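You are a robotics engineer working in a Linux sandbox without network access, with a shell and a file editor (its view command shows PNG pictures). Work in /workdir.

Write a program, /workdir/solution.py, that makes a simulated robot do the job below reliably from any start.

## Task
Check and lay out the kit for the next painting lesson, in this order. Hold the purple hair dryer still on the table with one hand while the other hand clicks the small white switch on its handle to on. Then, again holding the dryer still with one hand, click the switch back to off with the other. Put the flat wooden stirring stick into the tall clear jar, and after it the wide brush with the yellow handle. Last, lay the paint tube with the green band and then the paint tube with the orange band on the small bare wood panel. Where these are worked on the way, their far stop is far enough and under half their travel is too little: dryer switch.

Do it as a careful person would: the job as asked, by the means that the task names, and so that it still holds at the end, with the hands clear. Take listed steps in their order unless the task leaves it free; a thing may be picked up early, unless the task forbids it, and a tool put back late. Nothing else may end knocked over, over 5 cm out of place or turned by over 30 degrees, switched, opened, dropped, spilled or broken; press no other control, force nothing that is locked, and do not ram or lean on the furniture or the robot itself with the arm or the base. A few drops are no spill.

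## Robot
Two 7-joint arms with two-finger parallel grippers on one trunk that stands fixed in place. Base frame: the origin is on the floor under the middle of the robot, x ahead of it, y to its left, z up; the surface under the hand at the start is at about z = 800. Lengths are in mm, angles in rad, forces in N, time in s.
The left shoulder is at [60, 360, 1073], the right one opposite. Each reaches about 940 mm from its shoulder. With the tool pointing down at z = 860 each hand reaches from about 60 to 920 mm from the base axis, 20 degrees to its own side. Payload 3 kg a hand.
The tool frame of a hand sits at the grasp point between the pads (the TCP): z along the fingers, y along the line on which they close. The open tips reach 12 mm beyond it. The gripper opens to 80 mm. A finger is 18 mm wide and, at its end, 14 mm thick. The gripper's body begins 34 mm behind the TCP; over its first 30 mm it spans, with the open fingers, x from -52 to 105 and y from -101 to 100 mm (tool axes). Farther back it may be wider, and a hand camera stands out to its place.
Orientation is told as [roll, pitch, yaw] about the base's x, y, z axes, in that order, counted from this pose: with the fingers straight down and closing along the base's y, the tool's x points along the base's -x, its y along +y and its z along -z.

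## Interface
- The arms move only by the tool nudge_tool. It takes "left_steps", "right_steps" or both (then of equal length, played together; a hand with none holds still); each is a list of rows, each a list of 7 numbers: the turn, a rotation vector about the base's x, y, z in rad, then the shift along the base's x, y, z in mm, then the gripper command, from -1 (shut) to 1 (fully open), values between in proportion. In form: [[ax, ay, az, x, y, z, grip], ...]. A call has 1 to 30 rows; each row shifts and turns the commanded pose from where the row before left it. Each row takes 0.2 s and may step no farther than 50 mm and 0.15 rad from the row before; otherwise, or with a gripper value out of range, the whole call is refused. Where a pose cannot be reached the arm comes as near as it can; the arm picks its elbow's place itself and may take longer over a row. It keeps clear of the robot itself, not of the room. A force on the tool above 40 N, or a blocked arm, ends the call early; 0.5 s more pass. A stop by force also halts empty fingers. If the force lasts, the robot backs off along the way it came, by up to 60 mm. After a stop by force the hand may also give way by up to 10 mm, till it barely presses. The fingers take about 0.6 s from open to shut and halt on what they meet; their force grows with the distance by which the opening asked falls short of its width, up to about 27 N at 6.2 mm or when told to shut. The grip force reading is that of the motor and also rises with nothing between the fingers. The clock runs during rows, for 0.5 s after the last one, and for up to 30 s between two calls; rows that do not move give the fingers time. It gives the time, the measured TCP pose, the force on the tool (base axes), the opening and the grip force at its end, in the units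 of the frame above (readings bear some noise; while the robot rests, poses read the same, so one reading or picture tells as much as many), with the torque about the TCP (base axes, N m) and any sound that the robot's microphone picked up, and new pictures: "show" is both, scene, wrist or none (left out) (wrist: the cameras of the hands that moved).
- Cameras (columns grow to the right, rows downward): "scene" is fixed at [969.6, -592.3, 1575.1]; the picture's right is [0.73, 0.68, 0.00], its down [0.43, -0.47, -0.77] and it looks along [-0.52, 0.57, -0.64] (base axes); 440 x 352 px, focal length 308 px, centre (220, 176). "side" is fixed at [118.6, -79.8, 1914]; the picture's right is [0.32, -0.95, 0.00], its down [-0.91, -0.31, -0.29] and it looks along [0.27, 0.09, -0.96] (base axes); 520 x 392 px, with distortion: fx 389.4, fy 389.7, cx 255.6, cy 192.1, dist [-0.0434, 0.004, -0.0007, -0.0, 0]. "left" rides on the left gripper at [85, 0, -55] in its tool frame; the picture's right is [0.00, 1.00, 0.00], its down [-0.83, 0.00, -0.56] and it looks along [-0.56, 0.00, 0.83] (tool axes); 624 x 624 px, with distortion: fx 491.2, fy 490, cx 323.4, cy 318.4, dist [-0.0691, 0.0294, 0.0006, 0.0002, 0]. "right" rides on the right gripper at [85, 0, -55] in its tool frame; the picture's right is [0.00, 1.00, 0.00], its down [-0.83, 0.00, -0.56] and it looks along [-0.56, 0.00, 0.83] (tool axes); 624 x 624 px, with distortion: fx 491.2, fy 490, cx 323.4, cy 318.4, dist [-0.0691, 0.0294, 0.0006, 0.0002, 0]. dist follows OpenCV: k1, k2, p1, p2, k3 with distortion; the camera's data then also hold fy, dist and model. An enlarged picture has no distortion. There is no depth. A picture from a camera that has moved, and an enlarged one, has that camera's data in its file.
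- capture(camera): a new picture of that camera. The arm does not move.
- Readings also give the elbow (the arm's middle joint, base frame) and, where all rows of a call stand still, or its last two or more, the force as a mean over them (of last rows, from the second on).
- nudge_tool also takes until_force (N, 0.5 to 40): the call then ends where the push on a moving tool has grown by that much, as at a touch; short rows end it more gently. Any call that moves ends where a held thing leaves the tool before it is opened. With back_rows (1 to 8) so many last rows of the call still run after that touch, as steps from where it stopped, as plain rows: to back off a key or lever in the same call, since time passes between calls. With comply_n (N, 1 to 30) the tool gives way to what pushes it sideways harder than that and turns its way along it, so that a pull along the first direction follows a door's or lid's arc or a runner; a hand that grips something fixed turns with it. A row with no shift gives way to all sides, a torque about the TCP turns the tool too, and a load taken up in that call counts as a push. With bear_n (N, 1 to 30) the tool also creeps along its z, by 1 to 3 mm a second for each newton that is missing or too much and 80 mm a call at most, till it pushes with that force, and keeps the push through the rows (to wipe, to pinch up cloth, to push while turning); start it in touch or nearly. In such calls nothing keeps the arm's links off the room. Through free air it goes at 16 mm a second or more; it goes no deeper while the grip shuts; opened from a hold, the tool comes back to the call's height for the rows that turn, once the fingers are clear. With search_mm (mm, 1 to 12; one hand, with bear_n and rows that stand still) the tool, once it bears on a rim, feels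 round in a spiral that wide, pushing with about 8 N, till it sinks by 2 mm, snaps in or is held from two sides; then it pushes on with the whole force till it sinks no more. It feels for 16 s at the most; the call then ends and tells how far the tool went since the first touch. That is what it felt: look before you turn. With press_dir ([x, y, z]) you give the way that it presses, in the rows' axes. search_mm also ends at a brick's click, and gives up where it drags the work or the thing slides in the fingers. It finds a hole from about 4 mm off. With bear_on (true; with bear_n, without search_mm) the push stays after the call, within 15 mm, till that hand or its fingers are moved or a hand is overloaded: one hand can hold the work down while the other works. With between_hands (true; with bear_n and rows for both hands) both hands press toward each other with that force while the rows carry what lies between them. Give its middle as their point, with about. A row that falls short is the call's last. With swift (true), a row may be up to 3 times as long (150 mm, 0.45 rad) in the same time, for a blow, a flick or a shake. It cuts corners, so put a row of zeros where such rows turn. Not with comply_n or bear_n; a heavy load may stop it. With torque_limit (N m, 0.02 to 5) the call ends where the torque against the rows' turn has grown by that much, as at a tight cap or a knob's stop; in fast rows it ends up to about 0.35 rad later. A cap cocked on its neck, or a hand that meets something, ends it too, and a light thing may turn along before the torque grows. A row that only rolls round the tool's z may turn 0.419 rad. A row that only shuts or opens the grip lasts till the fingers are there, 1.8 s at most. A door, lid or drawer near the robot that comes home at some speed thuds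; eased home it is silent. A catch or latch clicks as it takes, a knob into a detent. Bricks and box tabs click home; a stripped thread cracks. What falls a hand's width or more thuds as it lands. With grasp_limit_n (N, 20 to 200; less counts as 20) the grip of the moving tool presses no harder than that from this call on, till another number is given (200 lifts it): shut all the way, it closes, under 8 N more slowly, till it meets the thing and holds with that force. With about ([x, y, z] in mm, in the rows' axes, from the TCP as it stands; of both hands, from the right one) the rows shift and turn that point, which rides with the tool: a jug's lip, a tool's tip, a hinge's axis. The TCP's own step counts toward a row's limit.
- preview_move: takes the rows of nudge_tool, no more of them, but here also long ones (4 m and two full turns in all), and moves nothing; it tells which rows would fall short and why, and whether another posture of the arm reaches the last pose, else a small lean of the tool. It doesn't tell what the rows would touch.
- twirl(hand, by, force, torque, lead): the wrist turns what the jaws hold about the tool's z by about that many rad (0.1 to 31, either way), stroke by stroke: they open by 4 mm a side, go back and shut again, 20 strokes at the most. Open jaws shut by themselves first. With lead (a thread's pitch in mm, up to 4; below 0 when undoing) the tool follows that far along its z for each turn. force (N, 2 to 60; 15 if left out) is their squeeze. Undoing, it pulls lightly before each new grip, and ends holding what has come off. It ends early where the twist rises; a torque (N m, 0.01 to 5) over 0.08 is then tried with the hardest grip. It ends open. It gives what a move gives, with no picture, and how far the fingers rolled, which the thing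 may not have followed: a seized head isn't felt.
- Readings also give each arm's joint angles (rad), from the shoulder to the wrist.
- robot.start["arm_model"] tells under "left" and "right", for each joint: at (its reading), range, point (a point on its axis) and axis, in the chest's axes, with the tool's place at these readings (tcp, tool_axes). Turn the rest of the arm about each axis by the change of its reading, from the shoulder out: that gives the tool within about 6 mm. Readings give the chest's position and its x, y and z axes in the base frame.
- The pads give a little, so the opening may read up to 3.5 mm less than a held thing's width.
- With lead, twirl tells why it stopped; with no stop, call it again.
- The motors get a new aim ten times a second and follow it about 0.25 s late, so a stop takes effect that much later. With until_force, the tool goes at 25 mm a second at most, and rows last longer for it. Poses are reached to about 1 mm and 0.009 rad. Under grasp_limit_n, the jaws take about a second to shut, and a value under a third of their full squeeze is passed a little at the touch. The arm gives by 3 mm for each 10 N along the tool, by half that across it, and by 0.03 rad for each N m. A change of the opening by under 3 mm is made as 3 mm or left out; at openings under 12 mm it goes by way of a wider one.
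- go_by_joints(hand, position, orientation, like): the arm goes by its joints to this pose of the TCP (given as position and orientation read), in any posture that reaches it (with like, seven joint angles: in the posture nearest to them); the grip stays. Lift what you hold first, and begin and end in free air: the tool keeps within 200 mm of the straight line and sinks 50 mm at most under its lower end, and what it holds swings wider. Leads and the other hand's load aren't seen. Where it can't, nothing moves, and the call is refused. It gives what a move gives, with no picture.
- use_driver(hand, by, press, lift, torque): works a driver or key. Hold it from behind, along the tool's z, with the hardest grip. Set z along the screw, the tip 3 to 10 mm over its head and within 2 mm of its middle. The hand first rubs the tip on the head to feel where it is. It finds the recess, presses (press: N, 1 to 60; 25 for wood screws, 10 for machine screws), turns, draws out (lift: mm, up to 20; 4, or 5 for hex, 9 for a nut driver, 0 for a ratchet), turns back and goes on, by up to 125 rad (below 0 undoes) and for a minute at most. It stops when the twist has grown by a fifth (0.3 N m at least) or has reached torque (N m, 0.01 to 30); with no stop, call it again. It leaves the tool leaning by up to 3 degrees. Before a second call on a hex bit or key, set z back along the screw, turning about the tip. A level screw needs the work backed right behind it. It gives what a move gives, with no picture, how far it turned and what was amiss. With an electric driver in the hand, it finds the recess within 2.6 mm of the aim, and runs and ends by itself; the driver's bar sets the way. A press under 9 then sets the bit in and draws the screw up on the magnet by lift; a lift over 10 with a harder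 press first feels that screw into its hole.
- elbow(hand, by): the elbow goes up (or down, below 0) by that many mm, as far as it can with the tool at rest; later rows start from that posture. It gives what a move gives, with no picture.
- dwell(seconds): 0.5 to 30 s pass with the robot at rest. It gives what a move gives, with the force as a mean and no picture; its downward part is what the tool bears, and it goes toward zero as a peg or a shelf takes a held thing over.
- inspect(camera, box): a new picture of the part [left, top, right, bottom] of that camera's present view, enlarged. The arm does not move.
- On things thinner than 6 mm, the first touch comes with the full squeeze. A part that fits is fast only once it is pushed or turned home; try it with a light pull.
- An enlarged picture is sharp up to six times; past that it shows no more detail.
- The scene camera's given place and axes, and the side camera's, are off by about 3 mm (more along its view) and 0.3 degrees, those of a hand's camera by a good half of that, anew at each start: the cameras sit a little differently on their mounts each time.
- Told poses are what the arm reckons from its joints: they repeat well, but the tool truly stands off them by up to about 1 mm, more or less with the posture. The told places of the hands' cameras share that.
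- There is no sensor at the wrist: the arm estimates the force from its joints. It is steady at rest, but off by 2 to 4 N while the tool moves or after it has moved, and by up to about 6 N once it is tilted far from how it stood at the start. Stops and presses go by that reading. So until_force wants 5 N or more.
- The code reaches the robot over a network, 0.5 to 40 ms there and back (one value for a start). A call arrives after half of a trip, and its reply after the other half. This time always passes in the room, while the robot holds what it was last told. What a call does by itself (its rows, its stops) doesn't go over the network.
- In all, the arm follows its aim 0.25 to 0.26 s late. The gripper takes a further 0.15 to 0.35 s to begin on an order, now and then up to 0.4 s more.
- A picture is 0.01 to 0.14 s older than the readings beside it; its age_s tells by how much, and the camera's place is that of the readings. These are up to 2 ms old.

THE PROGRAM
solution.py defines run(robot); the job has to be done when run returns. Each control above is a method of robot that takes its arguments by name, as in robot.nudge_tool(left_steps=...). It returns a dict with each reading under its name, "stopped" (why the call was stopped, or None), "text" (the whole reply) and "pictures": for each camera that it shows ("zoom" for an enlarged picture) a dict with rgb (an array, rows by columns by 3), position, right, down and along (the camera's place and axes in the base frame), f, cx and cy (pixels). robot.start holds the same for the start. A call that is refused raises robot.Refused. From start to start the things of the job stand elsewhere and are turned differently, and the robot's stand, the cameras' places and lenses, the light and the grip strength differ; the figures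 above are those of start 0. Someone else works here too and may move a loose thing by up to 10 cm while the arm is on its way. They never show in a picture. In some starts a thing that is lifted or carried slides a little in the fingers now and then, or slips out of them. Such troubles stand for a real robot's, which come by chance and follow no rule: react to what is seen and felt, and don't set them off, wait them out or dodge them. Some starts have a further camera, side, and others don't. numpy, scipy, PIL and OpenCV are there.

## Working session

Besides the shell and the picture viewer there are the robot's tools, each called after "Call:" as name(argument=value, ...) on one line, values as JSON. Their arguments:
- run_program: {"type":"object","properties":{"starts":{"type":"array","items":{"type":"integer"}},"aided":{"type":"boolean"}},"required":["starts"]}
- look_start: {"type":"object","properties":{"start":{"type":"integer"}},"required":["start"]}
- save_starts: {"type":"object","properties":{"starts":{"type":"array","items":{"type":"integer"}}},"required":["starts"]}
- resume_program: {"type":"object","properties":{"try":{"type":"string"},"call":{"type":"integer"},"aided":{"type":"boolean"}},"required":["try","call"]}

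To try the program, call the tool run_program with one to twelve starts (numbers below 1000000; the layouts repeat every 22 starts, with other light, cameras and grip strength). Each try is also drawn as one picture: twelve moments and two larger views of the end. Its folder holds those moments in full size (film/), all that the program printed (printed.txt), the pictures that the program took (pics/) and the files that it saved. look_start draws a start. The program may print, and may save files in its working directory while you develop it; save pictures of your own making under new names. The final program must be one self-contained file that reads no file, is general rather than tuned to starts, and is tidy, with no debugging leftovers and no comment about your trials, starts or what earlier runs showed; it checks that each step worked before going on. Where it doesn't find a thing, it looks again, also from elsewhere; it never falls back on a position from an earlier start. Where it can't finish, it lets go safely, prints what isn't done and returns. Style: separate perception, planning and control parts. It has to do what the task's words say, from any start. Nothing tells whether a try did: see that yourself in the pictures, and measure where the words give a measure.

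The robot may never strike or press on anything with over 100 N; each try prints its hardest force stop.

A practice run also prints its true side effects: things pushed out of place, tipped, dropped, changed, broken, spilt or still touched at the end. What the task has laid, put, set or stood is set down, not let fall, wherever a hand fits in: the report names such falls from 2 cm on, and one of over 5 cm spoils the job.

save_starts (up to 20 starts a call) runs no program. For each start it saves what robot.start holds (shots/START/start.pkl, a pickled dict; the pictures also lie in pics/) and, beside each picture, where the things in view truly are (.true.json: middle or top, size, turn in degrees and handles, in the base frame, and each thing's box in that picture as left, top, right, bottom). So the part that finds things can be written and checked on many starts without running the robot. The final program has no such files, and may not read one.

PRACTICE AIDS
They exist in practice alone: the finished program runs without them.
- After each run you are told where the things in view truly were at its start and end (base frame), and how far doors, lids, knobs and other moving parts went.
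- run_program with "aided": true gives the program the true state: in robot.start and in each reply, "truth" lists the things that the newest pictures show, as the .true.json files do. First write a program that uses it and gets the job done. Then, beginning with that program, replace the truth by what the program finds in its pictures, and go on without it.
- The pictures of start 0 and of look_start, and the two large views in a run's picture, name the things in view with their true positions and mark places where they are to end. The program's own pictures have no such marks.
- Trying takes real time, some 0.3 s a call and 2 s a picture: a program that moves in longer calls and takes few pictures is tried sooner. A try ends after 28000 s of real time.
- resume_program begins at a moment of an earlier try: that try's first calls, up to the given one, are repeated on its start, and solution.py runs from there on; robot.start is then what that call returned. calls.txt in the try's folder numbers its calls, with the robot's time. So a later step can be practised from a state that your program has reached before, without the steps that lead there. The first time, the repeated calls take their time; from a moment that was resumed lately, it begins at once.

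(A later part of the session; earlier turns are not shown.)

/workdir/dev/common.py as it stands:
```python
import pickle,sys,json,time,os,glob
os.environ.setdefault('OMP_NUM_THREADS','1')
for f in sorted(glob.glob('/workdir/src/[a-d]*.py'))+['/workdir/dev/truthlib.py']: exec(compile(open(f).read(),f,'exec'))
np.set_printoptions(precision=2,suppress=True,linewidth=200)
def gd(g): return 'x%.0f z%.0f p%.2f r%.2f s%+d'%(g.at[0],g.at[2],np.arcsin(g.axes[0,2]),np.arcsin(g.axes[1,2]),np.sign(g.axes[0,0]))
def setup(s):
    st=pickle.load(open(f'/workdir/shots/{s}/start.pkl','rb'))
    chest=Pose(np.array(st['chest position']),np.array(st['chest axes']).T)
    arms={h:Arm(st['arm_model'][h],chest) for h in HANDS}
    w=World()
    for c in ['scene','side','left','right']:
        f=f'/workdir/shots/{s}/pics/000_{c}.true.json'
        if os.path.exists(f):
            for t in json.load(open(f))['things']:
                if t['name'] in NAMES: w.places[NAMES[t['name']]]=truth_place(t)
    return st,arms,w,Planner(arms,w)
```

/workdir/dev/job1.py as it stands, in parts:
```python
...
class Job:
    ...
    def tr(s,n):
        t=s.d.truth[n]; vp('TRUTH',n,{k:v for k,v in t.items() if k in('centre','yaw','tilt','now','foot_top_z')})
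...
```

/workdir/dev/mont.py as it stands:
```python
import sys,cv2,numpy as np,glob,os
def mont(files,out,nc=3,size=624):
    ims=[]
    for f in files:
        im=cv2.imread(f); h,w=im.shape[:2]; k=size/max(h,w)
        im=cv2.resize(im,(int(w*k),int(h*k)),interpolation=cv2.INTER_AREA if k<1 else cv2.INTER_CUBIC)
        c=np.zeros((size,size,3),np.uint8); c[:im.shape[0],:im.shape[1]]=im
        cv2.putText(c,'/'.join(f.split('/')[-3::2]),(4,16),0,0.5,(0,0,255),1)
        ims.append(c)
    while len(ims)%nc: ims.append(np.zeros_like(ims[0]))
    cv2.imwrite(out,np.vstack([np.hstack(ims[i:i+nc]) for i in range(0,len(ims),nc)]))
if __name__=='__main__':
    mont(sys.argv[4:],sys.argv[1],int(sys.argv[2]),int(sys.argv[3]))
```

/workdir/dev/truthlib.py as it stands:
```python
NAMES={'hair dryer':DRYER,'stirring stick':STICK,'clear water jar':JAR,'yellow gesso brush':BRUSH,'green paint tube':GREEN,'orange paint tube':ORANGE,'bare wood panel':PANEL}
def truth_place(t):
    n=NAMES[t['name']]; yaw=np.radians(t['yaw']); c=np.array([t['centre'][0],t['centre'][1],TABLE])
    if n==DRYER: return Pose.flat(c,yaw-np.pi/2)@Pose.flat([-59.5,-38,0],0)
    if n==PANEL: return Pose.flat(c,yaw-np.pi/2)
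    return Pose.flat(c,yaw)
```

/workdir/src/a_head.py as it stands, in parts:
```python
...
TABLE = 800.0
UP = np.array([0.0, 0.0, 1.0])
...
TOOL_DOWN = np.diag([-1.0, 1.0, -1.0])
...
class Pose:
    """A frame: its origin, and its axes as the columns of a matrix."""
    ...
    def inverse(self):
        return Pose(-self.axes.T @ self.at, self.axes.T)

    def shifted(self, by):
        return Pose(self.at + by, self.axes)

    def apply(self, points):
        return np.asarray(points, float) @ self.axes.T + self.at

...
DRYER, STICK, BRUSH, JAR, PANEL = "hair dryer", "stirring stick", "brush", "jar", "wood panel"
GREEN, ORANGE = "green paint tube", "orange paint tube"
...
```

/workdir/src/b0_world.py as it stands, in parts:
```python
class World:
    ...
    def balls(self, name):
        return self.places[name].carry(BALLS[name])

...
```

Call:
run_program(starts=[12,13,14,17,18,20], aided=true)

```text
start 12: the program ran to its end; ended at 174 s after 164 calls; force stops 0; side effects: none; picture: runs/007_start12/film.png
truly, at the start (base frame, mm): hair dryer middle [640.0, -194.0, 835.0], turned 90.0 degrees; dryer switch middle [650.0, -232.0, 855.0], slid to 0.0 (shut 0.0, open 13.0); stirring stick middle [484.0, -78.0, 801.0], turned 138.0 degrees; clear water jar middle [569.0, 191.0, 885.0], turned 93.0 degrees; yellow gesso brush middle [378.0, -36.0, 805.0], turned -77.0 degrees; green paint tube middle [457.0, -265.0, 810.0], turned 1.0 degrees; bare wood panel middle [750.0, -50.0, 804.0], turned 90.0 degrees; orange paint tube middle [817.0, -277.0, 810.0], turned -167.0 degrees; hair dryer cord middle [494.0, -414.0, 807.0]
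truly, at the end (base frame, mm): hair dryer middle [641.0, -194.0, 835.0], turned 90.0 degrees; dryer switch middle [650.0, -232.0, 855.0], slid to -0.0 (shut 0.0, open 13.0); stirring stick middle [581.0, 212.0, 877.0], turned 48.0 degrees; clear water jar middle [569.0, 191.0, 885.0], turned 93.0 degrees; yellow gesso brush middle [558.0, 203.0, 899.0], turned -47.0 degrees; green paint tube middle [752.0, -16.0, 818.0], turned 178.0 degrees; bare wood panel middle [750.0, -50.0, 804.0], turned 90.0 degrees; orange paint tube middle [748.0, -79.0, 819.0], turned 0.0 degrees
truly, parts that move: dryer switch slides from 0 (shut) to 13 (open) mm: 0 at the start, 0 to 13 on the way, -0 at the end
switch 13.0 [ 4.3 -2.2  0.4] 11.4 51.3
switch -0.0 [-4.7 -1.2  1.4] 11.4 51.3

start 13: the program ran to its end; ended at 169 s after 162 calls; force stops 0; side effects: none; picture: runs/007_start13/film.png
truly, at the start (base frame, mm): hair dryer middle [540.0, -194.0, 835.0], turned 90.0 degrees; dryer switch middle [549.0, -232.0, 855.0], slid to 0.0 (shut 0.0, open 13.0); stirring stick middle [408.0, -85.0, 801.0], turned -61.0 degrees; clear water jar middle [375.0, 230.0, 885.0], turned -152.0 degrees; yellow gesso brush middle [270.0, 20.0, 805.0], turned 90.0 degrees; green paint tube middle [271.0, -158.0, 809.0], turned -63.0 degrees; bare wood panel middle [650.0, -50.0, 804.0], turned 90.0 degrees; orange paint tube middle [762.0, -241.0, 810.0], turned -38.0 degrees
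truly, at the end (base frame, mm): hair dryer middle [541.0, -195.0, 835.0], turned 89.0 degrees; dryer switch middle [550.0, -233.0, 855.0], slid to 0.0 (shut 0.0, open 13.0); stirring stick middle [408.0, 237.0, 879.0], turned -177.0 degrees; clear water jar middle [375.0, 230.0, 885.0], turned -152.0 degrees; yellow gesso brush middle [361.0, 236.0, 898.0], turned -22.0 degrees; green paint tube middle [650.0, -79.0, 818.0], turned 0.0 degrees; bare wood panel middle [650.0, -47.0, 804.0], turned 90.0 degrees; orange paint tube middle [650.0, -18.0, 819.0], turned 180.0 degrees
truly, parts that move: dryer switch slides from 0 (shut) to 13 (open) mm: 0 at the start, 0 to 13 on the way, 0 at the end
switch 13.0 [ 4.1 -2.  -0.3] 11.6 51.2
switch -0.0 [-2.7 -0.2  1. ] 11.4 51.2

start 14: the program ran to its end; ended at 142 s after 128 calls; force stops 0; side effects: none; picture: runs/007_start14/film.png
truly, at the start (base frame, mm): hair dryer middle [456.0, -46.0, 833.0], turned 170.0 degrees; dryer switch middle [495.0, -42.0, 852.0], slid to -0.0 (shut 0.0, open 13.0); stirring stick middle [344.0, -135.0, 801.0], turned -88.0 degrees; clear water jar middle [446.0, 217.0, 885.0], turned 26.0 degrees; yellow gesso brush middle [340.0, 205.0, 805.0], turned -92.0 degrees; green paint tube middle [268.0, -175.0, 809.0], turned 25.0 degrees; bare wood panel middle [748.0, 9.0, 804.0], turned -87.0 degrees; orange paint tube middle [799.0, -144.0, 810.0], turned 139.0 degrees; hair dryer cord middle [395.0, -300.0, 807.0]
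truly, at the end (base frame, mm): hair dryer middle [456.0, -46.0, 833.0], turned 170.0 degrees; dryer switch middle [495.0, -42.0, 852.0], slid to -0.0 (shut 0.0, open 13.0); stirring stick middle [418.0, 206.0, 878.0], turned -166.0 degrees; clear water jar middle [446.0, 217.0, 885.0], turned 26.0 degrees; yellow gesso brush middle [340.0, 205.0, 805.0], turned -92.0 degrees; green paint tube middle [747.0, 41.0, 818.0], turned -177.0 degrees; bare wood panel middle [748.0, 10.0, 804.0], turned -87.0 degrees; orange paint tube middle [750.0, -21.0, 819.0], turned 3.0 degrees; hair dryer plug middle [270.0, -598.0, 930.0], turned -180.0 degrees
truly, parts that move: dryer switch slides from 0 (shut) to 13 (open) mm: -0 at the start, -0 to 13 on the way, -0 at the end
switch 13.0 [1.3 4.7 1.3] 11.6 51.7
switch -0.0 [-3.3 -5.4  1.9] 11.6 51.7
NO PLAN brush

start 17: the program ran to its end; ended at 166 s after 164 calls; force stops 1, the hardest at 40 N; side effects: none; picture: runs/007_start17/film.png
truly, at the start (base frame, mm): hair dryer middle [444.0, -186.0, 835.0], turned -177.0 degrees; dryer switch middle [481.0, -174.0, 855.0], slid to 0.0 (shut 0.0, open 13.0); stirring stick middle [393.0, 13.0, 801.0], turned 160.0 degrees; clear water jar middle [345.0, 239.0, 885.0], turned 153.0 degrees; yellow gesso brush middle [254.0, -19.0, 805.0], turned 108.0 degrees; green paint tube middle [264.0, -229.0, 809.0], turned 36.0 degrees; bare wood panel middle [650.0, -50.0, 804.0], turned 90.0 degrees; orange paint tube middle [838.0, -335.0, 810.0], turned 22.0 degrees
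truly, at the end (base frame, mm): hair dryer middle [444.0, -184.0, 835.0], turned -177.0 degrees; dryer switch middle [482.0, -173.0, 855.0], slid to 0.0 (shut 0.0, open 13.0); stirring stick middle [359.0, 263.0, 878.0], turned 67.0 degrees; clear water jar middle [345.0, 239.0, 885.0], turned 153.0 degrees; yellow gesso brush middle [331.0, 245.0, 898.0], turned -23.0 degrees; green paint tube middle [652.0, -79.0, 818.0], turned -180.0 degrees; bare wood panel middle [650.0, -48.0, 804.0], turned 90.0 degrees; orange paint tube middle [651.0, -19.0, 819.0], turned 0.0 degrees
truly, parts that move: dryer switch slides from 0 (shut) to 13 (open) mm: 0 at the start, 0 to 13 on the way, 0 at the end
switch 13.0 [2.2 2.8 0.6] 11.7 51.5
switch -0.0 [ 3.8 -3.6 -0.6] 11.3 51.5

start 18: the program ran to its end; ended at 84 s after 75 calls; force stops 0; side effects: none; picture: runs/007_start18/film.png
truly, at the start (base frame, mm): hair dryer middle [546.0, -58.0, 834.0], turned 173.0 degrees; dryer switch middle [584.0, -53.0, 854.0], slid to -0.0 (shut 0.0, open 13.0); stirring stick middle [537.0, 306.0, 801.0], turned -174.0 degrees; clear water jar middle [547.0, 131.0, 885.0], turned 62.0 degrees; yellow gesso brush middle [390.0, 274.0, 805.0], turned -55.0 degrees; green paint tube middle [365.0, -14.0, 809.0], turned -110.0 degrees; bare wood panel middle [785.0, 4.0, 804.0], turned 92.0 degrees; orange paint tube middle [852.0, -175.0, 810.0], turned -36.0 degrees
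truly, at the end (base frame, mm): hair dryer middle [546.0, -57.0, 834.0], turned 173.0 degrees; dryer switch middle [584.0, -52.0, 854.0], slid to -0.0 (shut 0.0, open 13.0); stirring stick middle [521.0, 145.0, 878.0], turned -27.0 degrees; clear water jar middle [547.0, 131.0, 885.0], turned 62.0 degrees; yellow gesso brush middle [390.0, 274.0, 805.0], turned -55.0 degrees; green paint tube middle [365.0, -14.0, 809.0], turned -110.0 degrees; bare wood panel middle [785.0, 4.0, 804.0], turned 92.0 degrees; orange paint tube middle [852.0, -175.0, 810.0], turned -36.0 degrees; hair dryer plug middle [370.0, -548.0, 930.0], turned -180.0 degrees
truly, parts that move: dryer switch slides from 0 (shut) to 13 (open) mm: -0 at the start, -0 to 13 on the way, -0 at the end
switch 13.0 [-0.2  3.5 -0.6] 11.7 51.5
switch -0.0 [-2.6 -1.2  0.3] 11.7 51.5
TROUBLE no route

start 20: the program ran to its end; ended at 164 s after 164 calls; force stops 0; side effects: none; picture: runs/007_start20/film.png
truly, at the start (base frame, mm): hair dryer middle [438.0, -196.0, 834.0], turned -90.0 degrees; stirring stick middle [423.0, -6.0, 801.0], turned -164.0 degrees; clear water jar middle [269.0, 275.0, 885.0], turned -108.0 degrees; yellow gesso brush middle [253.0, 73.0, 805.0], turned 94.0 degrees; green paint tube middle [256.0, -168.0, 809.0], turned -78.0 degrees; bare wood panel middle [650.0, -50.0, 804.0], turned 90.0 degrees; orange paint tube middle [699.0, -254.0, 810.0], turned -112.0 degrees
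truly, at the end (base frame, mm): hair dryer middle [412.0, -161.0, 834.0], turned -105.0 degrees; dryer switch middle [413.0, -122.0, 853.0], slid to 0.0 (shut 0.0, open 13.0); stirring stick middle [281.0, 300.0, 878.0], turned -122.0 degrees; clear water jar middle [269.0, 275.0, 885.0], turned -108.0 degrees; yellow gesso brush middle [254.0, 279.0, 898.0], turned -22.0 degrees; green paint tube middle [645.0, -83.0, 818.0], turned 4.0 degrees; bare wood panel middle [650.0, -49.0, 804.0], turned 90.0 degrees; orange paint tube middle [650.0, -20.0, 819.0], turned 180.0 degrees
truly, parts that move: dryer switch slides from 0 (shut) to 13 (open) mm: -0 at the start, -0 to 13 on the way, 0 at the end
switch 13.0 [-2.9  0.1  1.6] 11.6 51.5
switch -0.0 [ 4.2 -2.   0. ] 11.6 51.5
JUMP 118 hair dryer cord [212.0, -360.0, 650.0] None [214.0, -352.0, 650.0] None L [259.1, -188.4, 816.5] R [330.0, -370.1, 1303.0]
JUMP 119 hair dryer cord [214.0, -352.0, 650.0] None [204.0, -352.0, 666.0] None L [259.8, -188.3, 846.7] R [330.1, -370.1, 1303.0]
JUMP 122 hair dryer [434.0, -191.0, 835.0] -95.0 [431.0, -191.0, 861.0] -93.0 L [259.6, -188.9, 947.4] R [330.1, -370.3, 1302.9]
JUMP 122 hair dryer cord [204.0, -351.0, 666.0] None [201.0, -351.0, 718.0] None L [259.6, -188.9, 947.4] R [330.1, -370.3, 1302.9]
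JUMP 123 hair dryer [431.0, -191.0, 861.0] -93.0 [412.0, -161.0, 834.0] -105.0 L [669.8, -81.2, 924.9] R [330.1, -370.1, 1303.0]
```

```bash
cd /workdir; grep -n -B6 -A4 "force\|stopp" runs/007_start17/verbose.txt | grep -v "^--" | cut -c1-200 | grep -B8 -A5 -i "N\b.*stop\|above\|exceed\|40" | head -40; tail -8 runs/007_start18/verbose.txt | cut -c1-200; P=runs/007_start20/pics; ls $P/*png | tr '\n' ' ' | sed "s#$P/##g"
```

```text
91-TRUTH yellow gesso brush {'centre': [254.0, -19.0, 835.0], 'yaw': 108.0, 'tilt': 1, 'foot_top_z': [829.0, 841.0]}
123-  [122] 127.1 nudge left p=[280.0, -217.4, 942.4] F=[0.3, 0.4, -0.4] w=33.9 gf=18.3  
124-  [123] 130.5 go_by left p=[629.9, -80.9, 921.9] F=[-0.1, 0.0, 0.8] w=33.9 gf=17.4  
125-TRUTH green paint tube {'centre': [651.0, -80.0, 918.0], 'yaw': 180.0, 'tilt': 8, 'foot_top_z': [896.0, 939.0]}
126-expected [650.12 -80.89 908.96] -0.17067714321752397
127-  [126] 131.9 nudge left p=[630.1, -80.8, 851.8] F=[0.0, 0.8, -0.1] w=33.9 gf=18.2  
128-  [127] 132.7 nudge left p=[629.5, -80.9, 831.2] F=[-0.3, -0.4, 0.6] w=33.9 gf=18.2  
129:  [128] 134.7 nudge left p=[630.1, -81.6, 822.1] F=[0.1, -0.8, 1.5] w=33.9 gf=17.9 stopped in row 7 (left hand): the force on the tool changed by as much as was asked; the commanded pose now lies 
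130-TRUTH green paint tube {'centre': [651.0, -81.0, 818.0], 'yaw': 180.0, 'tilt': 8, 'foot_top_z': [796.0, 840.0]}
131-expected [650.29 -81.55 809.12] -0.05669084747616153
132-  [132] 135.8 nudge left p=[630.1, -81.6, 822.1] F=[0.1, -0.9, 1.1] w=45.2 gf=0.1  
133-TRUTH green paint tube {'centre': [651.0, -81.0, 818.0], 'yaw': 180.0, 'tilt': 8, 'foot_top_z': [796.0, 840.0]}
139-  [137] 141.8 go_by left p=[330.0, 370.1, 1302.9] F=[0.3, 0.0, 0.6] w=45.2 gf=0.0  
140-  [138] 142.9 nudge right p=[330.3, -369.9, 1302.7] F=[-0.5, -0.4, -0.7] w=51.9 gf=0.0  
141-  [139] 146.3 go_by right p=[856.5, -326.8, 943.9] F=[-0.3, -0.6, 1.0] w=51.9 gf=0.1  
142-TRUTH orange paint tube {'centre': [838.0, -335.0, 810.0], 'yaw': 22.0, 'tilt': 7, 'foot_top_z': [789.0, 830.0]}
143-grasp orange paint tube [ 856.54 -327.51  814.22]
144-  [142] 147.9 nudge right p=[856.4, -328.5, 844.9] F=[-1.7, 0.3, 0.4] w=51.9 gf=0.0  
145:  [145] 149.9 nudge right p=[856.3, -327.1, 815.0] F=[-1.6, 1.0, 2.4] w=51.9 gf=0.3 stopped in row 4 (right hand): the force on the tool passed its limit at 40 N (the readings are from after the s
146-  [146] 151.7 nudge right p=[856.2, -326.9, 815.1] F=[-0.5, 1.4, 1.2] w=31.6 gf=18.4  {'stops so far': '1, the hardest at 40 N'}
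147-TRUTH orange paint tube {'centre': [838.0, -335.0, 810.0], 'yaw': 22.0, 'tilt': 7, 'foot_top_z': [789.0, 830.0]}
148-  [147] 152.8 nudge right p=[856.5, -327.5, 844.8] F=[-0.5, -1.0, -0.3] w=31.6 gf=18.3  {'stops so far': '1, the hardest at 40 N'}
149-TRUTH orange paint tube {'centre': [838.0, -335.0, 839.0], 'yaw': 22.0, 'tilt': 7, 'foot_top_z': [818.0, 860.0]}
150-  [150] 154.2 nudge right p=[856.5, -327.3, 945.4] F=[1.2, 0.4, 0.0] w=31.6 gf=18.3  {'stops so far': '1, the hardest at 40 N'}
151-  [151] 156.5 go_by right p=[669.9, -19.2, 923.6] F=[-1.1, 0.8, -0.4] w=31.6 gf=18.2  {'stops so far': '1, the hardest at 40 N'}
152-TRUTH orange paint tube {'centre': [651.0, -20.0, 919.0], 'yaw': 0.0, 'tilt': 7, 'foot_top_z': [898.0, 940.0]}
153-expected [650.04 -19.92 908.44] 0.17228684790557794
154-  [154] 157.7 nudge right p=[670.2, -20.1, 854.8] F=[-1.4, 0.9, -1.4] w=31.6 gf=18.2  {'stops so far': '1, the hardest at 40 N'}
155-  [155] 158.5 nudge right p=[669.6, -18.4, 832.3] F=[-0.6, 1.6, -0.2] w=31.6 gf=18.1  {'stops so far': '1, the hardest at 40 N'}
156:  [156] 160.4 nudge right p=[670.2, -19.2, 823.9] F=[0.3, 0.3, 0.3] w=31.6 gf=18.2 stopped in row 6 (right hand): the force on the tool changed by as much as was asked; the commanded pose now lies
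157-TRUTH orange paint tube {'centre': [651.0, -21.0, 819.0], 'yaw': 0.0, 'tilt': 7, 'foot_top_z': [798.0, 839.0]}
158-expected [650.29 -19.88 808.8 ] 0.00040017562707997926
159-  [160] 161.5 nudge right p=[670.1, -19.3, 824.0] F=[0.0, 0.1, 0.5] w=44.5 gf=0.1  {'stops so far': '1, the hardest at 40 N'}
160-TRUTH orange paint tube {'centre': [651.0, -19.0, 818.0], 'yaw': 0.0, 'tilt': 7, 'foot_top_z': [798.0, 839.0]}
  [68] 74.4 nudge left p=[562.7, 124.3, 1048.3] F=[3.2, 3.4, 2.3] w=24.7 gf=0.2  
  [69] 75.3 nudge left p=[562.8, 124.2, 1107.8] F=[1.4, 2.3, 0.6] w=24.7 gf=0.0  
  [70] 76.8 nudge left p=[562.8, 124.4, 1108.4] F=[1.0, 0.6, 0.7] w=80.1 gf=0.1  
  [71] 80.6 go_by left p=[547.3, 91.2, 1117.1] F=[-0.8, 1.9, 0.2] w=80.1 gf=0.2  
TRUTH stirring stick {'centre': [521.0, 145.0, 878.0], 'yaw': -27.0, 'tilt': 79, 'foot_top_z': [804.0, 952.0]}
TRUTH clear water jar {'centre': [547.0, 131.0, 885.0], 'yaw': 62.0, 'tilt': 0, 'foot_top_z': [800.0, 970.0]}
  [74] 83.3 go_by left p=[329.3, 369.4, 1303.6] F=[-0.2, -0.6, 0.5] w=80.1 gf=0.0  
  [75] 84.4 nudge right p=[330.4, -370.0, 1302.6] F=[-0.4, 1.7, -0.1] w=29.6 gf=0.0  
000_left.png 000_right.png 000_scene.png 000_side.png 001_left.png 001_right.png 001_scene.png 002_left.png 002_right.png 002_scene.png 003_scene.png 007_right.png 008_scene.png 014_scene.png 019_left.png 020_scene.png 022_left.png 025_left.png 030_left.png 031_scene.png 033_left.png 036_left.png 041_left.png 042_scene.png 053_right.png 054_scene.png 056_right.png 057_scene.png 062_right.png 063_scene.png 068_right.png 069_scene.png 073_right.png 074_scene.png 075_scene.png 083_right.png 084_scene.png 090_left.png 091_scene.png 093_left.png 094_scene.png 099_left.png 100_scene.png 106_left.png 107_scene.png 111_left.png 112_scene.png 113_scene.png 120_left.png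 121_scene.png 124_left.png 125_scene.png 127_left.png 128_scene.png 132_left.png 133_scene.png 136_left.png 137_scene.png 141_left.png 142_scene.png 143_scene.png 146_left.png 147_scene.png 153_right.png 154_scene.png 156_right.png 157_scene.png 161_right.png 162_scene.png 165_right.png 166_scene.png 170_right.png 171_scene.png 172_scene.png 175_right.png 176_scene.png 
```

```bash
cd /workdir; P=runs/007_start20/pics; python3 dev/mont.py tmp/m1.png 4 480 $P/002_right.png $(ls $P/*_left.png | awk -F/ '{n=substr($NF,1,3)+0; if(n>=105 && n<=135) print}' | head -4) runs/007_start14/pics/002_right.png runs/007_start17/pics/002_right.png runs/007_start18/pics/002_right.png
```

```text
(no output)
```

View /workdir/tmp/m1.png

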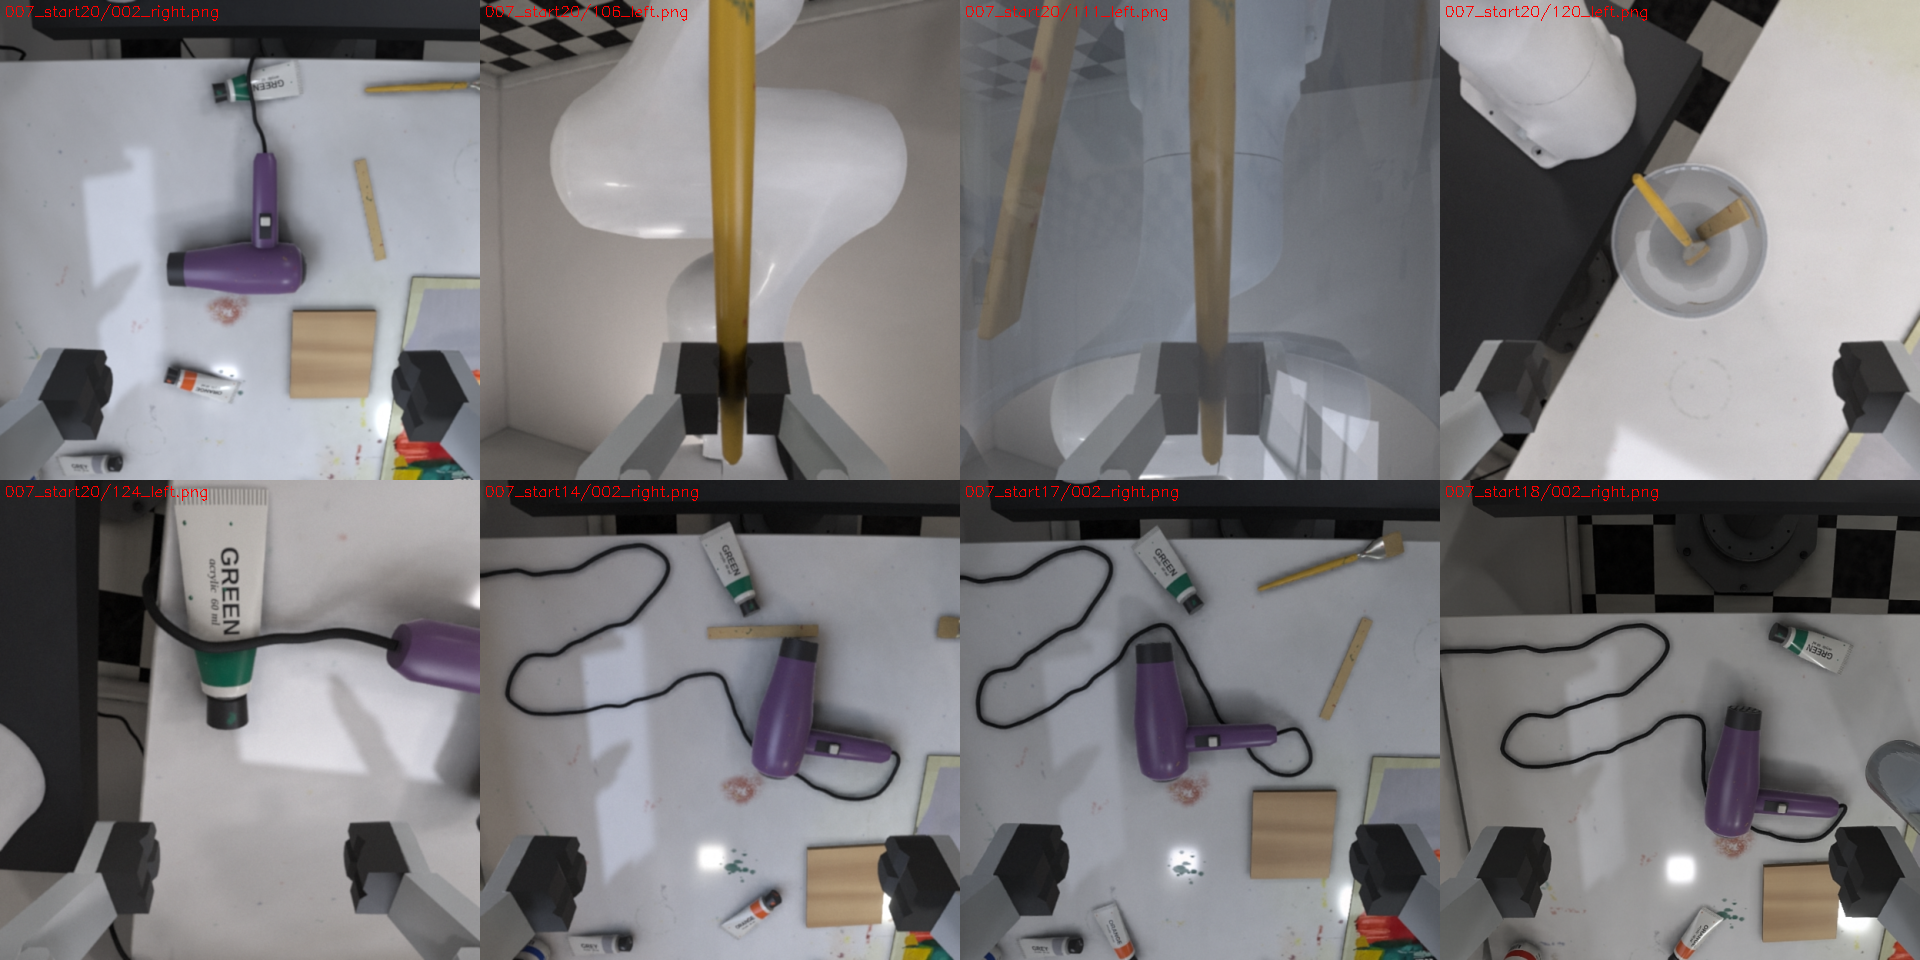

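```bash
cd /workdir; P=runs/007_start17/pics; L=$(ls $P/*_right.png | tail -6 | head -3); S=$(ls $P/*_scene.png | tail -7 | head -3| tail -1); python3 dev/mont.py tmp/m1.png 3 624 $P/001_right.png $L $S runs/007_start17/film.png; grep -n "\[145\]" runs/007_start17/verbose.txt; tail -25 runs/007_start17/calls.txt | head -8 | cut -c1-250
```

```text
145:  [145] 149.9 nudge right p=[856.3, -327.1, 815.0] F=[-1.6, 1.0, 2.4] w=51.9 gf=0.3 stopped in row 4 (right hand): the force on the tool passed its limit at 40 N (the readings are from after the stop); the commanded pose is now the measured one {'stops so far': '1, the hardest at 40 N', 'stopped in row 4 (right hand)': 'the force on the tool passed its limit at 40 N (the readings are from after the stop); the commanded pose is now the measured one'}
140 146.3 s capture
141 146.4 s capture
142 147.9 s nudge_tool
143 147.9 s capture
144 147.9 s capture
145 149.9 s nudge_tool
146 151.7 s nudge_tool
147 152.8 s nudge_tool
```

View /workdir/tmp/m1.png

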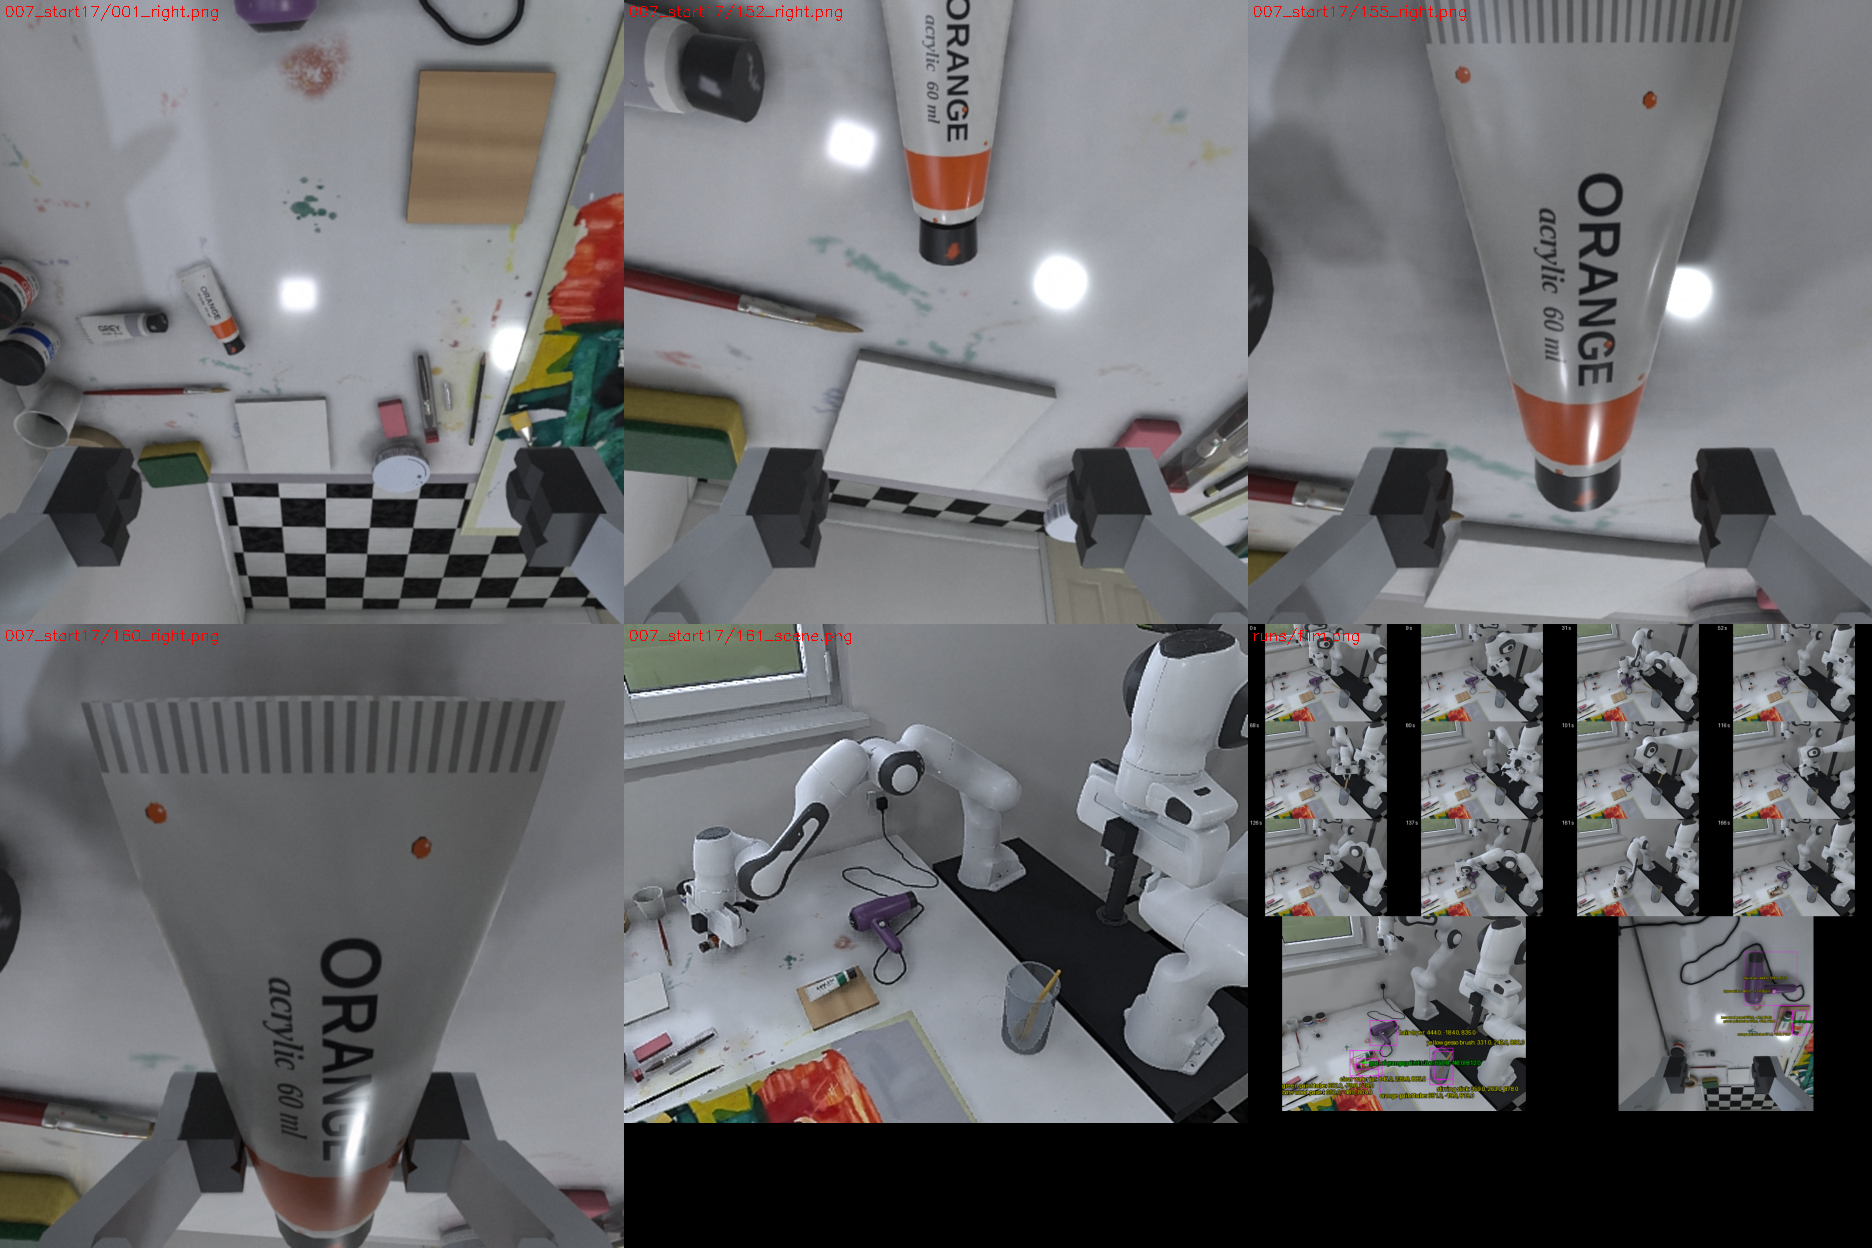

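```bash
cd /workdir; cat > dev/data.py <<'EOF'
exec(open('/workdir/dev/common.py').read())
def load_pic(f):
    m=json.load(open(f[:-4]+'.json')); m['rgb']=cv2.imread(f)[...,::-1].copy(); return m
def records(run):
    """camera, file, state, truth for every picture of an aided run"""
    run='/workdir/runs/'+run; out=[]
    files=sorted(f for f in glob.glob(run+'/pics/*.png') if not os.path.basename(f).startswith('000'))
    if os.path.exists(run+'/survey.pkl'):
        d=pickle.load(open(run+'/survey.pkl','rb')); tr={}
        for v in d['views']:
            for t in v.get('truth') or []: tr[t['name']]=t
        for i,v in enumerate(d['views']):
            for c in v['pictures']: out.append(dict(camera=c,file=f'{run}/pics/{i+1:03d}_{c}.png',state={k:x for k,x in v.items() if k!='pictures'},truth=tr,survey=True))
        return out
    log=pickle.load(open(run+'/log.pkl','rb'))
    groups={}
    for f in files: groups.setdefault(os.path.basename(f)[:3],[]).append(f)
    groups=[groups[k] for k in sorted(groups)]; state=None; tr={}; g=0
    for i,(control,a,r) in enumerate(log):
        if 'left_position' in r: state=r
        for t in r.get('truth') or []: tr[t['name']]=t
        if control in('capture','inspect') or a.get('show'):
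            t2=dict(tr)
            if i+1<len(log) and log[i+1][0]=='capture':
                for t in log[i+1][2].get('truth') or []: t2[t['name']]=t
            for f in groups[g]:
                if state: out.append(dict(camera=os.path.basename(f)[4:-4],file=f,state=state,truth=t2,survey=control!='capture',call=i+1))
            g+=1
    assert g==len(groups),(g,len(groups))
    return out
def tool_pose(state,h): return Pose(np.array(state[h+'_position']),Rotation.from_euler('xyz',state[h+'_orientation']).as_matrix()@TOOL_DOWN)
def truth_places(tr):
    out={}
    for n,t in tr.items():
        if n in NAMES:
            p=truth_place(t); N=NAMES[n]
            if N in(GREEN,ORANGE):
                if t['centre'][2]>822: continue
                if t['centre'][2]>814: p=p.shifted(UP*9)
            if N in(STICK,BRUSH) and t['centre'][2]>810: continue
            out[N]=p
    return out
def runs(*pats): return [os.path.basename(r) for p in pats for r in sorted(glob.glob('/workdir/runs/'+p))]
EOF
cat > tmp/t.py <<'EOF'
exec(open('dev/data.py').read())
for r in runs('004_start1','006*','007_start1[23]'):
    R=records(r); print(r,len(R))
    for x in R[:60]:
        if x['camera']=='left':
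            p=load_pic(x['file']); T=tool_pose(x['state'],'left'); print('   ',T.inverse().apply(p['position']),T.axes.T@p['along'],x['state']['left_gripper_width'])
EOF
python3 tmp/t.py | head -50
```

```text
004_start1 7
    [ 85.6    0.83 -54.1 ] [-0.56  0.    0.83] 80.1
    [ 85.14   0.61 -53.79] [-0.56  0.    0.83] 80.1
    [ 85.27   0.74 -54.25] [-0.56  0.    0.83] 80.1
006_start0 37
    [ 84.98  -0.47 -53.96] [-0.56 -0.    0.83] 79.9
    [ 84.32  -0.51 -54.56] [-0.56  0.    0.83] 34.3
    [ 84.11  -0.24 -55.18] [-0.56  0.    0.83] 34.3
    [ 84.09  -0.29 -54.65] [-0.56 -0.    0.83] 15.0
    [ 85.62   0.69 -54.41] [-0.56  0.    0.83] 15.0
    [ 85.58   0.9  -54.63] [-0.56 -0.    0.83] 15.0
    [ 84.44   0.43 -54.59] [-0.56  0.    0.83] 79.9
    [ 84.97   0.48 -54.08] [-0.56  0.    0.83] 30.3
    [ 84.76   0.71 -54.27] [-0.56 -0.    0.83] 30.3
    [ 85.11   0.66 -54.31] [-0.56  0.    0.83] 7.1
    [ 85.62   0.95 -54.73] [-0.56 -0.    0.83] 7.1
    [ 85.64   0.44 -54.96] [-0.56  0.    0.83] 7.1
    [ 84.12   0.17 -54.55] [-0.56  0.    0.83] 79.6
    [ 84.57  -0.87 -54.47] [-0.56  0.    0.83] 51.7
    [ 84.79  -0.78 -54.43] [-0.56  0.    0.83] 51.7
    [ 84.98  -0.62 -54.11] [-0.56  0.    0.83] 34.3
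    [ 85.2    0.74 -54.  ] [-0.56  0.    0.83] 34.3
    [ 85.47   0.81 -54.07] [-0.56  0.    0.83] 34.3
    [ 85.17   0.82 -54.27] [-0.56 -0.    0.83] 45.2
007_start12 72
    [ 84.9   0.9 -54. ] [-0.56  0.    0.83] 80.0
    [ 84.75   0.8  -54.05] [-0.56  0.    0.83] 80.0
    [ 83.93   0.06 -54.92] [-0.56  0.    0.83] 80.0
    [ 84.89   0.6  -54.27] [-0.56  0.    0.83] 52.3
    [ 84.86   0.94 -54.15] [-0.56  0.    0.83] 52.3
    [ 85.06   0.78 -54.35] [-0.56  0.    0.83] 34.4
    [ 85.3   -0.86 -54.1 ] [-0.56 -0.    0.83] 34.4
    [ 85.18  -0.65 -54.31] [-0.56 -0.    0.83] 34.4
    [ 85.18  -0.96 -54.31] [-0.56 -0.    0.83] 45.4
007_start13 72
    [ 85.5  -0.7 -54.3] [-0.56  0.    0.83] 80.1
    [ 85.16  -0.48 -54.01] [-0.56 -0.    0.83] 80.1
    [ 85.29   0.61 -54.1 ] [-0.56  0.    0.83] 80.1
    [ 84.34  -0.72 -54.72] [-0.56  0.    0.83] 30.4
    [ 84.36  -0.6  -54.64] [-0.56  0.    0.83] 30.4
    [ 84.43  -0.2  -54.2 ] [-0.56  0.    0.83] 6.8
    [ 85.44   0.71 -54.42] [-0.56  0.    0.83] 6.8
    [ 85.69   1.03 -54.35] [-0.56  0.    0.83] 6.8
    [ 84.15  -0.54 -54.55] [-0.56  0.    0.83] 79.9
    [ 85.53   0.72 -54.17] [-0.56  0.    0.83] 51.9
    [ 85.43   0.71 -54.33] [-0.56 -0.    0.83] 51.9
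    [ 85.17   0.58 -54.23] [-0.56 -0.    0.83] 34.2
    [ 84.76   0.67 -54.24] [-0.56 -0.    0.83] 34.2
    [ 84.49   0.75 -54.07] [-0.56 -0.    0.83] 34.2
    [ 84.49   0.75 -54.07] [-0.56 -0.    0.83] 45.1
```

```bash
cd /workdir; git init -q . 2>/dev/null; cp -r src src_v1 2>/dev/null; cat > src/b1_view.py <<'EOF'


# ======================================================================================
# Perception: pictures, colours, and fitting shapes to them
# ======================================================================================

def step(values, middle, width):
    return 0.5 + 0.5 * np.tanh((values - middle) / width)


class View:
    """One picture, freed of distortion and colour cast, with the place of its camera."""

    def __init__(self, picture, camera):
        self.at, self.axes = camera.at, camera.axes
        self.focal = np.array([picture["f"], picture.get("fy", picture["f"])])
        self.centre = np.array([picture["cx"], picture["cy"]])
        rgb = np.ascontiguousarray(picture["rgb"], np.uint8)
        if picture.get("dist") is not None:
            lens = np.array([[self.focal[0], 0, self.centre[0]], [0, self.focal[1], self.centre[1]], [0, 0, 1]])
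            rgb = cv2.undistort(rgb, lens, np.array(picture["dist"], float))
        self.rgb = cv2.GaussianBlur(rgb.astype(np.float32), (0, 0), 0.6) + 3
        self.clear = np.zeros(rgb.shape[:2], np.uint8)
        self.clear[2:-2, 2:-2] = 1
        self.maps = {}

    def project(self, points):
        """The pixels of points, and their depths."""
        local = (np.asarray(points, float) - self.at) @ self.axes
        return local[..., :2] / np.maximum(local[..., 2:], 5.0) * self.focal + self.centre, local[..., 2]

    def on_plane(self, pixels, height):
        """The points at a given height that the pixels show."""
        flat = (np.asarray(pixels, float) - self.centre) / self.focal
        rays = np.concatenate([flat, np.ones_like(flat[..., :1])], -1) @ self.axes.T
        return self.at + rays * (height - self.at[2]) / np.minimum(rays[..., 2:], -1e-3)

    def sample(self, image, points):
        """The picture's values at points; zero where they are hidden or out of view."""
        pixels, depth = self.project(points)
        pixels = np.where(depth[..., None] > 20, pixels, -9).astype(np.float32).reshape(-1, 2)
        values = ndimage.map_coordinates(image * self.clear, pixels.T[::-1], np.float32, order=1)
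        return values.reshape(depth.shape)

    def outline(self, points):
        """The convex outline of points in the picture."""
        pixels = self.project(points)[0]
        return pixels[cv2.convexHull(pixels.astype(np.float32), returnPoints=False)[:, 0]]

    def region(self, points):
        mask = np.zeros(self.clear.shape, np.uint8)
        cv2.fillConvexPoly(mask, np.round(np.clip(self.outline(points), -9000, 9000)).astype(np.int32), 1)
        return mask.astype(bool)

    def hide_balls(self, balls):
        pixels, depths = self.project(balls[:, :3])
        for pixel, depth, radius in zip(pixels, depths, balls[:, 3]):
            if depth > radius + 20 and np.abs(pixel).max() < 5000:
                cv2.circle(self.clear, tuple(map(int, pixel)), int(self.focal[0] * radius / depth), 0, -1)

    def table_colour(self):
        """The colour of the bare table in this picture, if enough of it shows."""
        rows, columns = np.nonzero(self.clear[::6, ::6])
        points = self.on_plane(np.column_stack([columns, rows]) * 6, TABLE)
        colours = self.rgb[::6, ::6][rows, columns][((points[:, :2] > REACH[0]) & (points[:, :2] < REACH[1])).all(1)]
        colours = colours[(np.ptp(colours, axis=1) < 0.3 * colours.max(1)) & (colours.max(1) < 250)]
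        if len(colours) < 800:
            return None
        colours = colours[colours[:, 1] > 0.6 * np.percentile(colours[:, 1], 85)]
        return np.median(colours / colours[:, 1:2], 0) * np.median(colours[:, 1])

    def balance(self, white):
        """Works out hue, saturation and brightness against the table's white."""
        red, green, blue = np.moveaxis(np.log(self.rgb / np.float32(white)), 2, 0)
        warm, leafy = red - blue, (2 * green - red - blue) / np.sqrt(3)
        self.hue = np.degrees(np.arctan2(leafy, warm))
        self.saturation = np.hypot(warm, leafy)
        self.brightness = np.exp(np.maximum(np.maximum(red, green), blue))
EOF
cat > tmp/t.py <<'EOF'
exec(open('dev/data.py').read())
REACH=(np.array([200,-560]),np.array([1000,620]))
import matplotlib; matplotlib.use('Agg'); import matplotlib.pyplot as plt
rng=np.random.default_rng(0)
def U(lo,hi,n=40): return rng.uniform(lo,hi,(n,3))
pts={'purple':(DRYER,np.vstack([U([-20,-25,62],[20,80,62]),U([90,-6,50],[140,6,50])])),'stick':(STICK,U([-65,-3,3],[65,3,3])),'panel':(PANEL,U([-65,-52,9],[65,52,9])),
 'yellow':(BRUSH,U([-50,-.5,7],[20,.5,7])),'bristle':(BRUSH,U([82,-7,8],[94,7,8])),'green':(GREEN,U([21,-7,23],[29,7,23])),'orange':(ORANGE,U([21,-7,23],[29,7,23])),'cap':(GREEN,U([48,-5,25],[54,5,25])),'tail':(GREEN,U([-48,-12,6],[-35,12,8]))}
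D={k:[] for k in pts}; D['all']=[]
for r in runs('004*','007*'):
    for x in records(r):
        if x['camera']=='scene' or not (x['survey'] or 0): continue
        p=load_pic(x['file']); v=View(p,Pose(np.array(p['position']),np.array([p['right'],p['down'],p['along']]).T))
        v.clear[440:]=0
        wh=v.table_colour(); v.balance(wh); T=truth_places(x['truth'])
        for k,(n,q) in pts.items():
            if n in T:
                q=T[n].apply(q); ok=v.sample(np.ones_like(v.hue),q)>.99
                px=np.round(v.project(q[ok])[0]).astype(int)
                D[k].append(np.c_[v.hue[px[:,1],px[:,0]],v.saturation[px[:,1],px[:,0]],v.brightness[px[:,1],px[:,0]]])
        D['all'].append(np.c_[v.hue[:440:17,::17].ravel(),v.saturation[:440:17,::17].ravel(),v.brightness[:440:17,::17].ravel()])
fig,ax=plt.subplots(2,1,figsize=(16,12))
for k in ['all']+list(pts):
    d=np.vstack(D[k]); kw=dict(s=1,label=k,c='0.8') if k=='all' else dict(s=2,label=k)
    ax[0].scatter(d[:,0],d[:,1],**kw); ax[1].scatter(d[:,1],d[:,2],**kw)
    print(k,len(d),*[np.percentile(d[:,i],[2,10,50,90,98]) for i in range(3)])
ax[0].legend(markerscale=6); ax[0].set_ylim(0,2.5); ax[1].set_xlim(0,2.5); plt.tight_layout(); plt.savefig('tmp/m1.png',dpi=90)
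EOF
python3 tmp/t.py
```

```text
Traceback (most recent call last):
  File "/workdir/tmp/t.py", line 3, in <module>
    import matplotlib; matplotlib.use('Agg'); import matplotlib.pyplot as plt
    ^^^^^^^^^^^^^^^^^
ModuleNotFoundError: No module named 'matplotlib'
```

```bash
cd /workdir; rm -rf .git; python3 - <<'EOF'
s=open('tmp/t.py').read()
s=s.replace("import matplotlib; matplotlib.use('Agg'); import matplotlib.pyplot as plt\n","")
s=s[:s.index("fig,ax=")]+'''
im=np.full((900,1440,3),255,np.uint8)
cols={'all':(200,200,200),'purple':(160,0,160),'stick':(0,140,200),'panel':(100,100,255),'yellow':(0,220,220),'bristle':(80,80,0),'green':(0,160,0),'orange':(0,80,255),'cap':(0,0,0),'tail':(255,120,0)}
for k in ['all']+list(pts):
    d=np.vstack(D[k])
    for h,s,b in d: cv2.circle(im,(int((h+180)*4),int(899-s*300)),1 if k!='all' else 0,cols[k],-1)
    print(k,len(d),*[np.percentile(d[:,i],[2,10,50,90,98]) for i in range(3)])
for h in range(-180,180,30): cv2.putText(im,str(h),((h+180)*4,15),0,.5,(0,0,0)); cv2.line(im,((h+180)*4,0),((h+180)*4,20),(0,0,0))
for s in (.5,1,1.5,2,2.5): cv2.putText(im,str(s),(0,int(899-s*300)),0,.5,(0,0,0))
cv2.imwrite('tmp/m1.png',im)
'''
open('tmp/t.py','w').write(s)
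EOF
python3 tmp/t.py
```

```text
all 92352 [-176.53 -166.09   -1.05  135.93  175.61] [0.   0.01 0.03 0.39 1.36] [0.1  0.26 0.96 1.14 1.3 ]
purple 2769 [-117.6  -111.54 -107.35 -103.76  -99.08] [0.18 0.28 0.37 0.42 0.44] [0.48 0.53 0.63 0.71 0.81]
stick 2122 [ 8.41 10.79 12.52 14.08 15.37] [0.3  0.37 0.43 0.47 0.5 ] [0.69 0.85 0.94 1.02 1.09]
panel 2202 [2.4  3.88 6.25 8.59 9.54] [0.27 0.31 0.39 0.44 0.47] [0.87 0.91 1.01 1.12 1.17]
yellow 1642 [14.54 15.71 17.99 19.23 19.81] [0.57 0.68 1.   1.18 1.23] [0.64 0.78 0.87 0.98 1.02]
bristle 1485 [ 7.71 10.09 11.88 13.17 14.11] [0.08 0.36 0.49 0.55 0.59] [0.57 0.66 0.74 0.82 0.86]
green 1364 [122.38 132.22 137.66 139.75 140.93] [0.15 0.31 0.92 1.25 1.34] [0.41 0.45 0.51 0.74 0.94]
orange 1078 [-21.67 -16.03  -7.64  -2.36  -1.  ] [0.17 0.52 1.05 1.47 1.6 ] [0.97 1.02 1.1  1.21 1.34]
cap 1440 [-176.87 -165.59  134.06  159.31  172.47] [0.01 0.04 0.14 0.41 0.52] [0.2  0.25 0.36 0.48 0.57]
tail 1334 [-82.29  12.13  29.84  88.06 141.98] [0.   0.01 0.02 0.04 0.05] [0.88 0.93 1.04 1.16 1.27]
```

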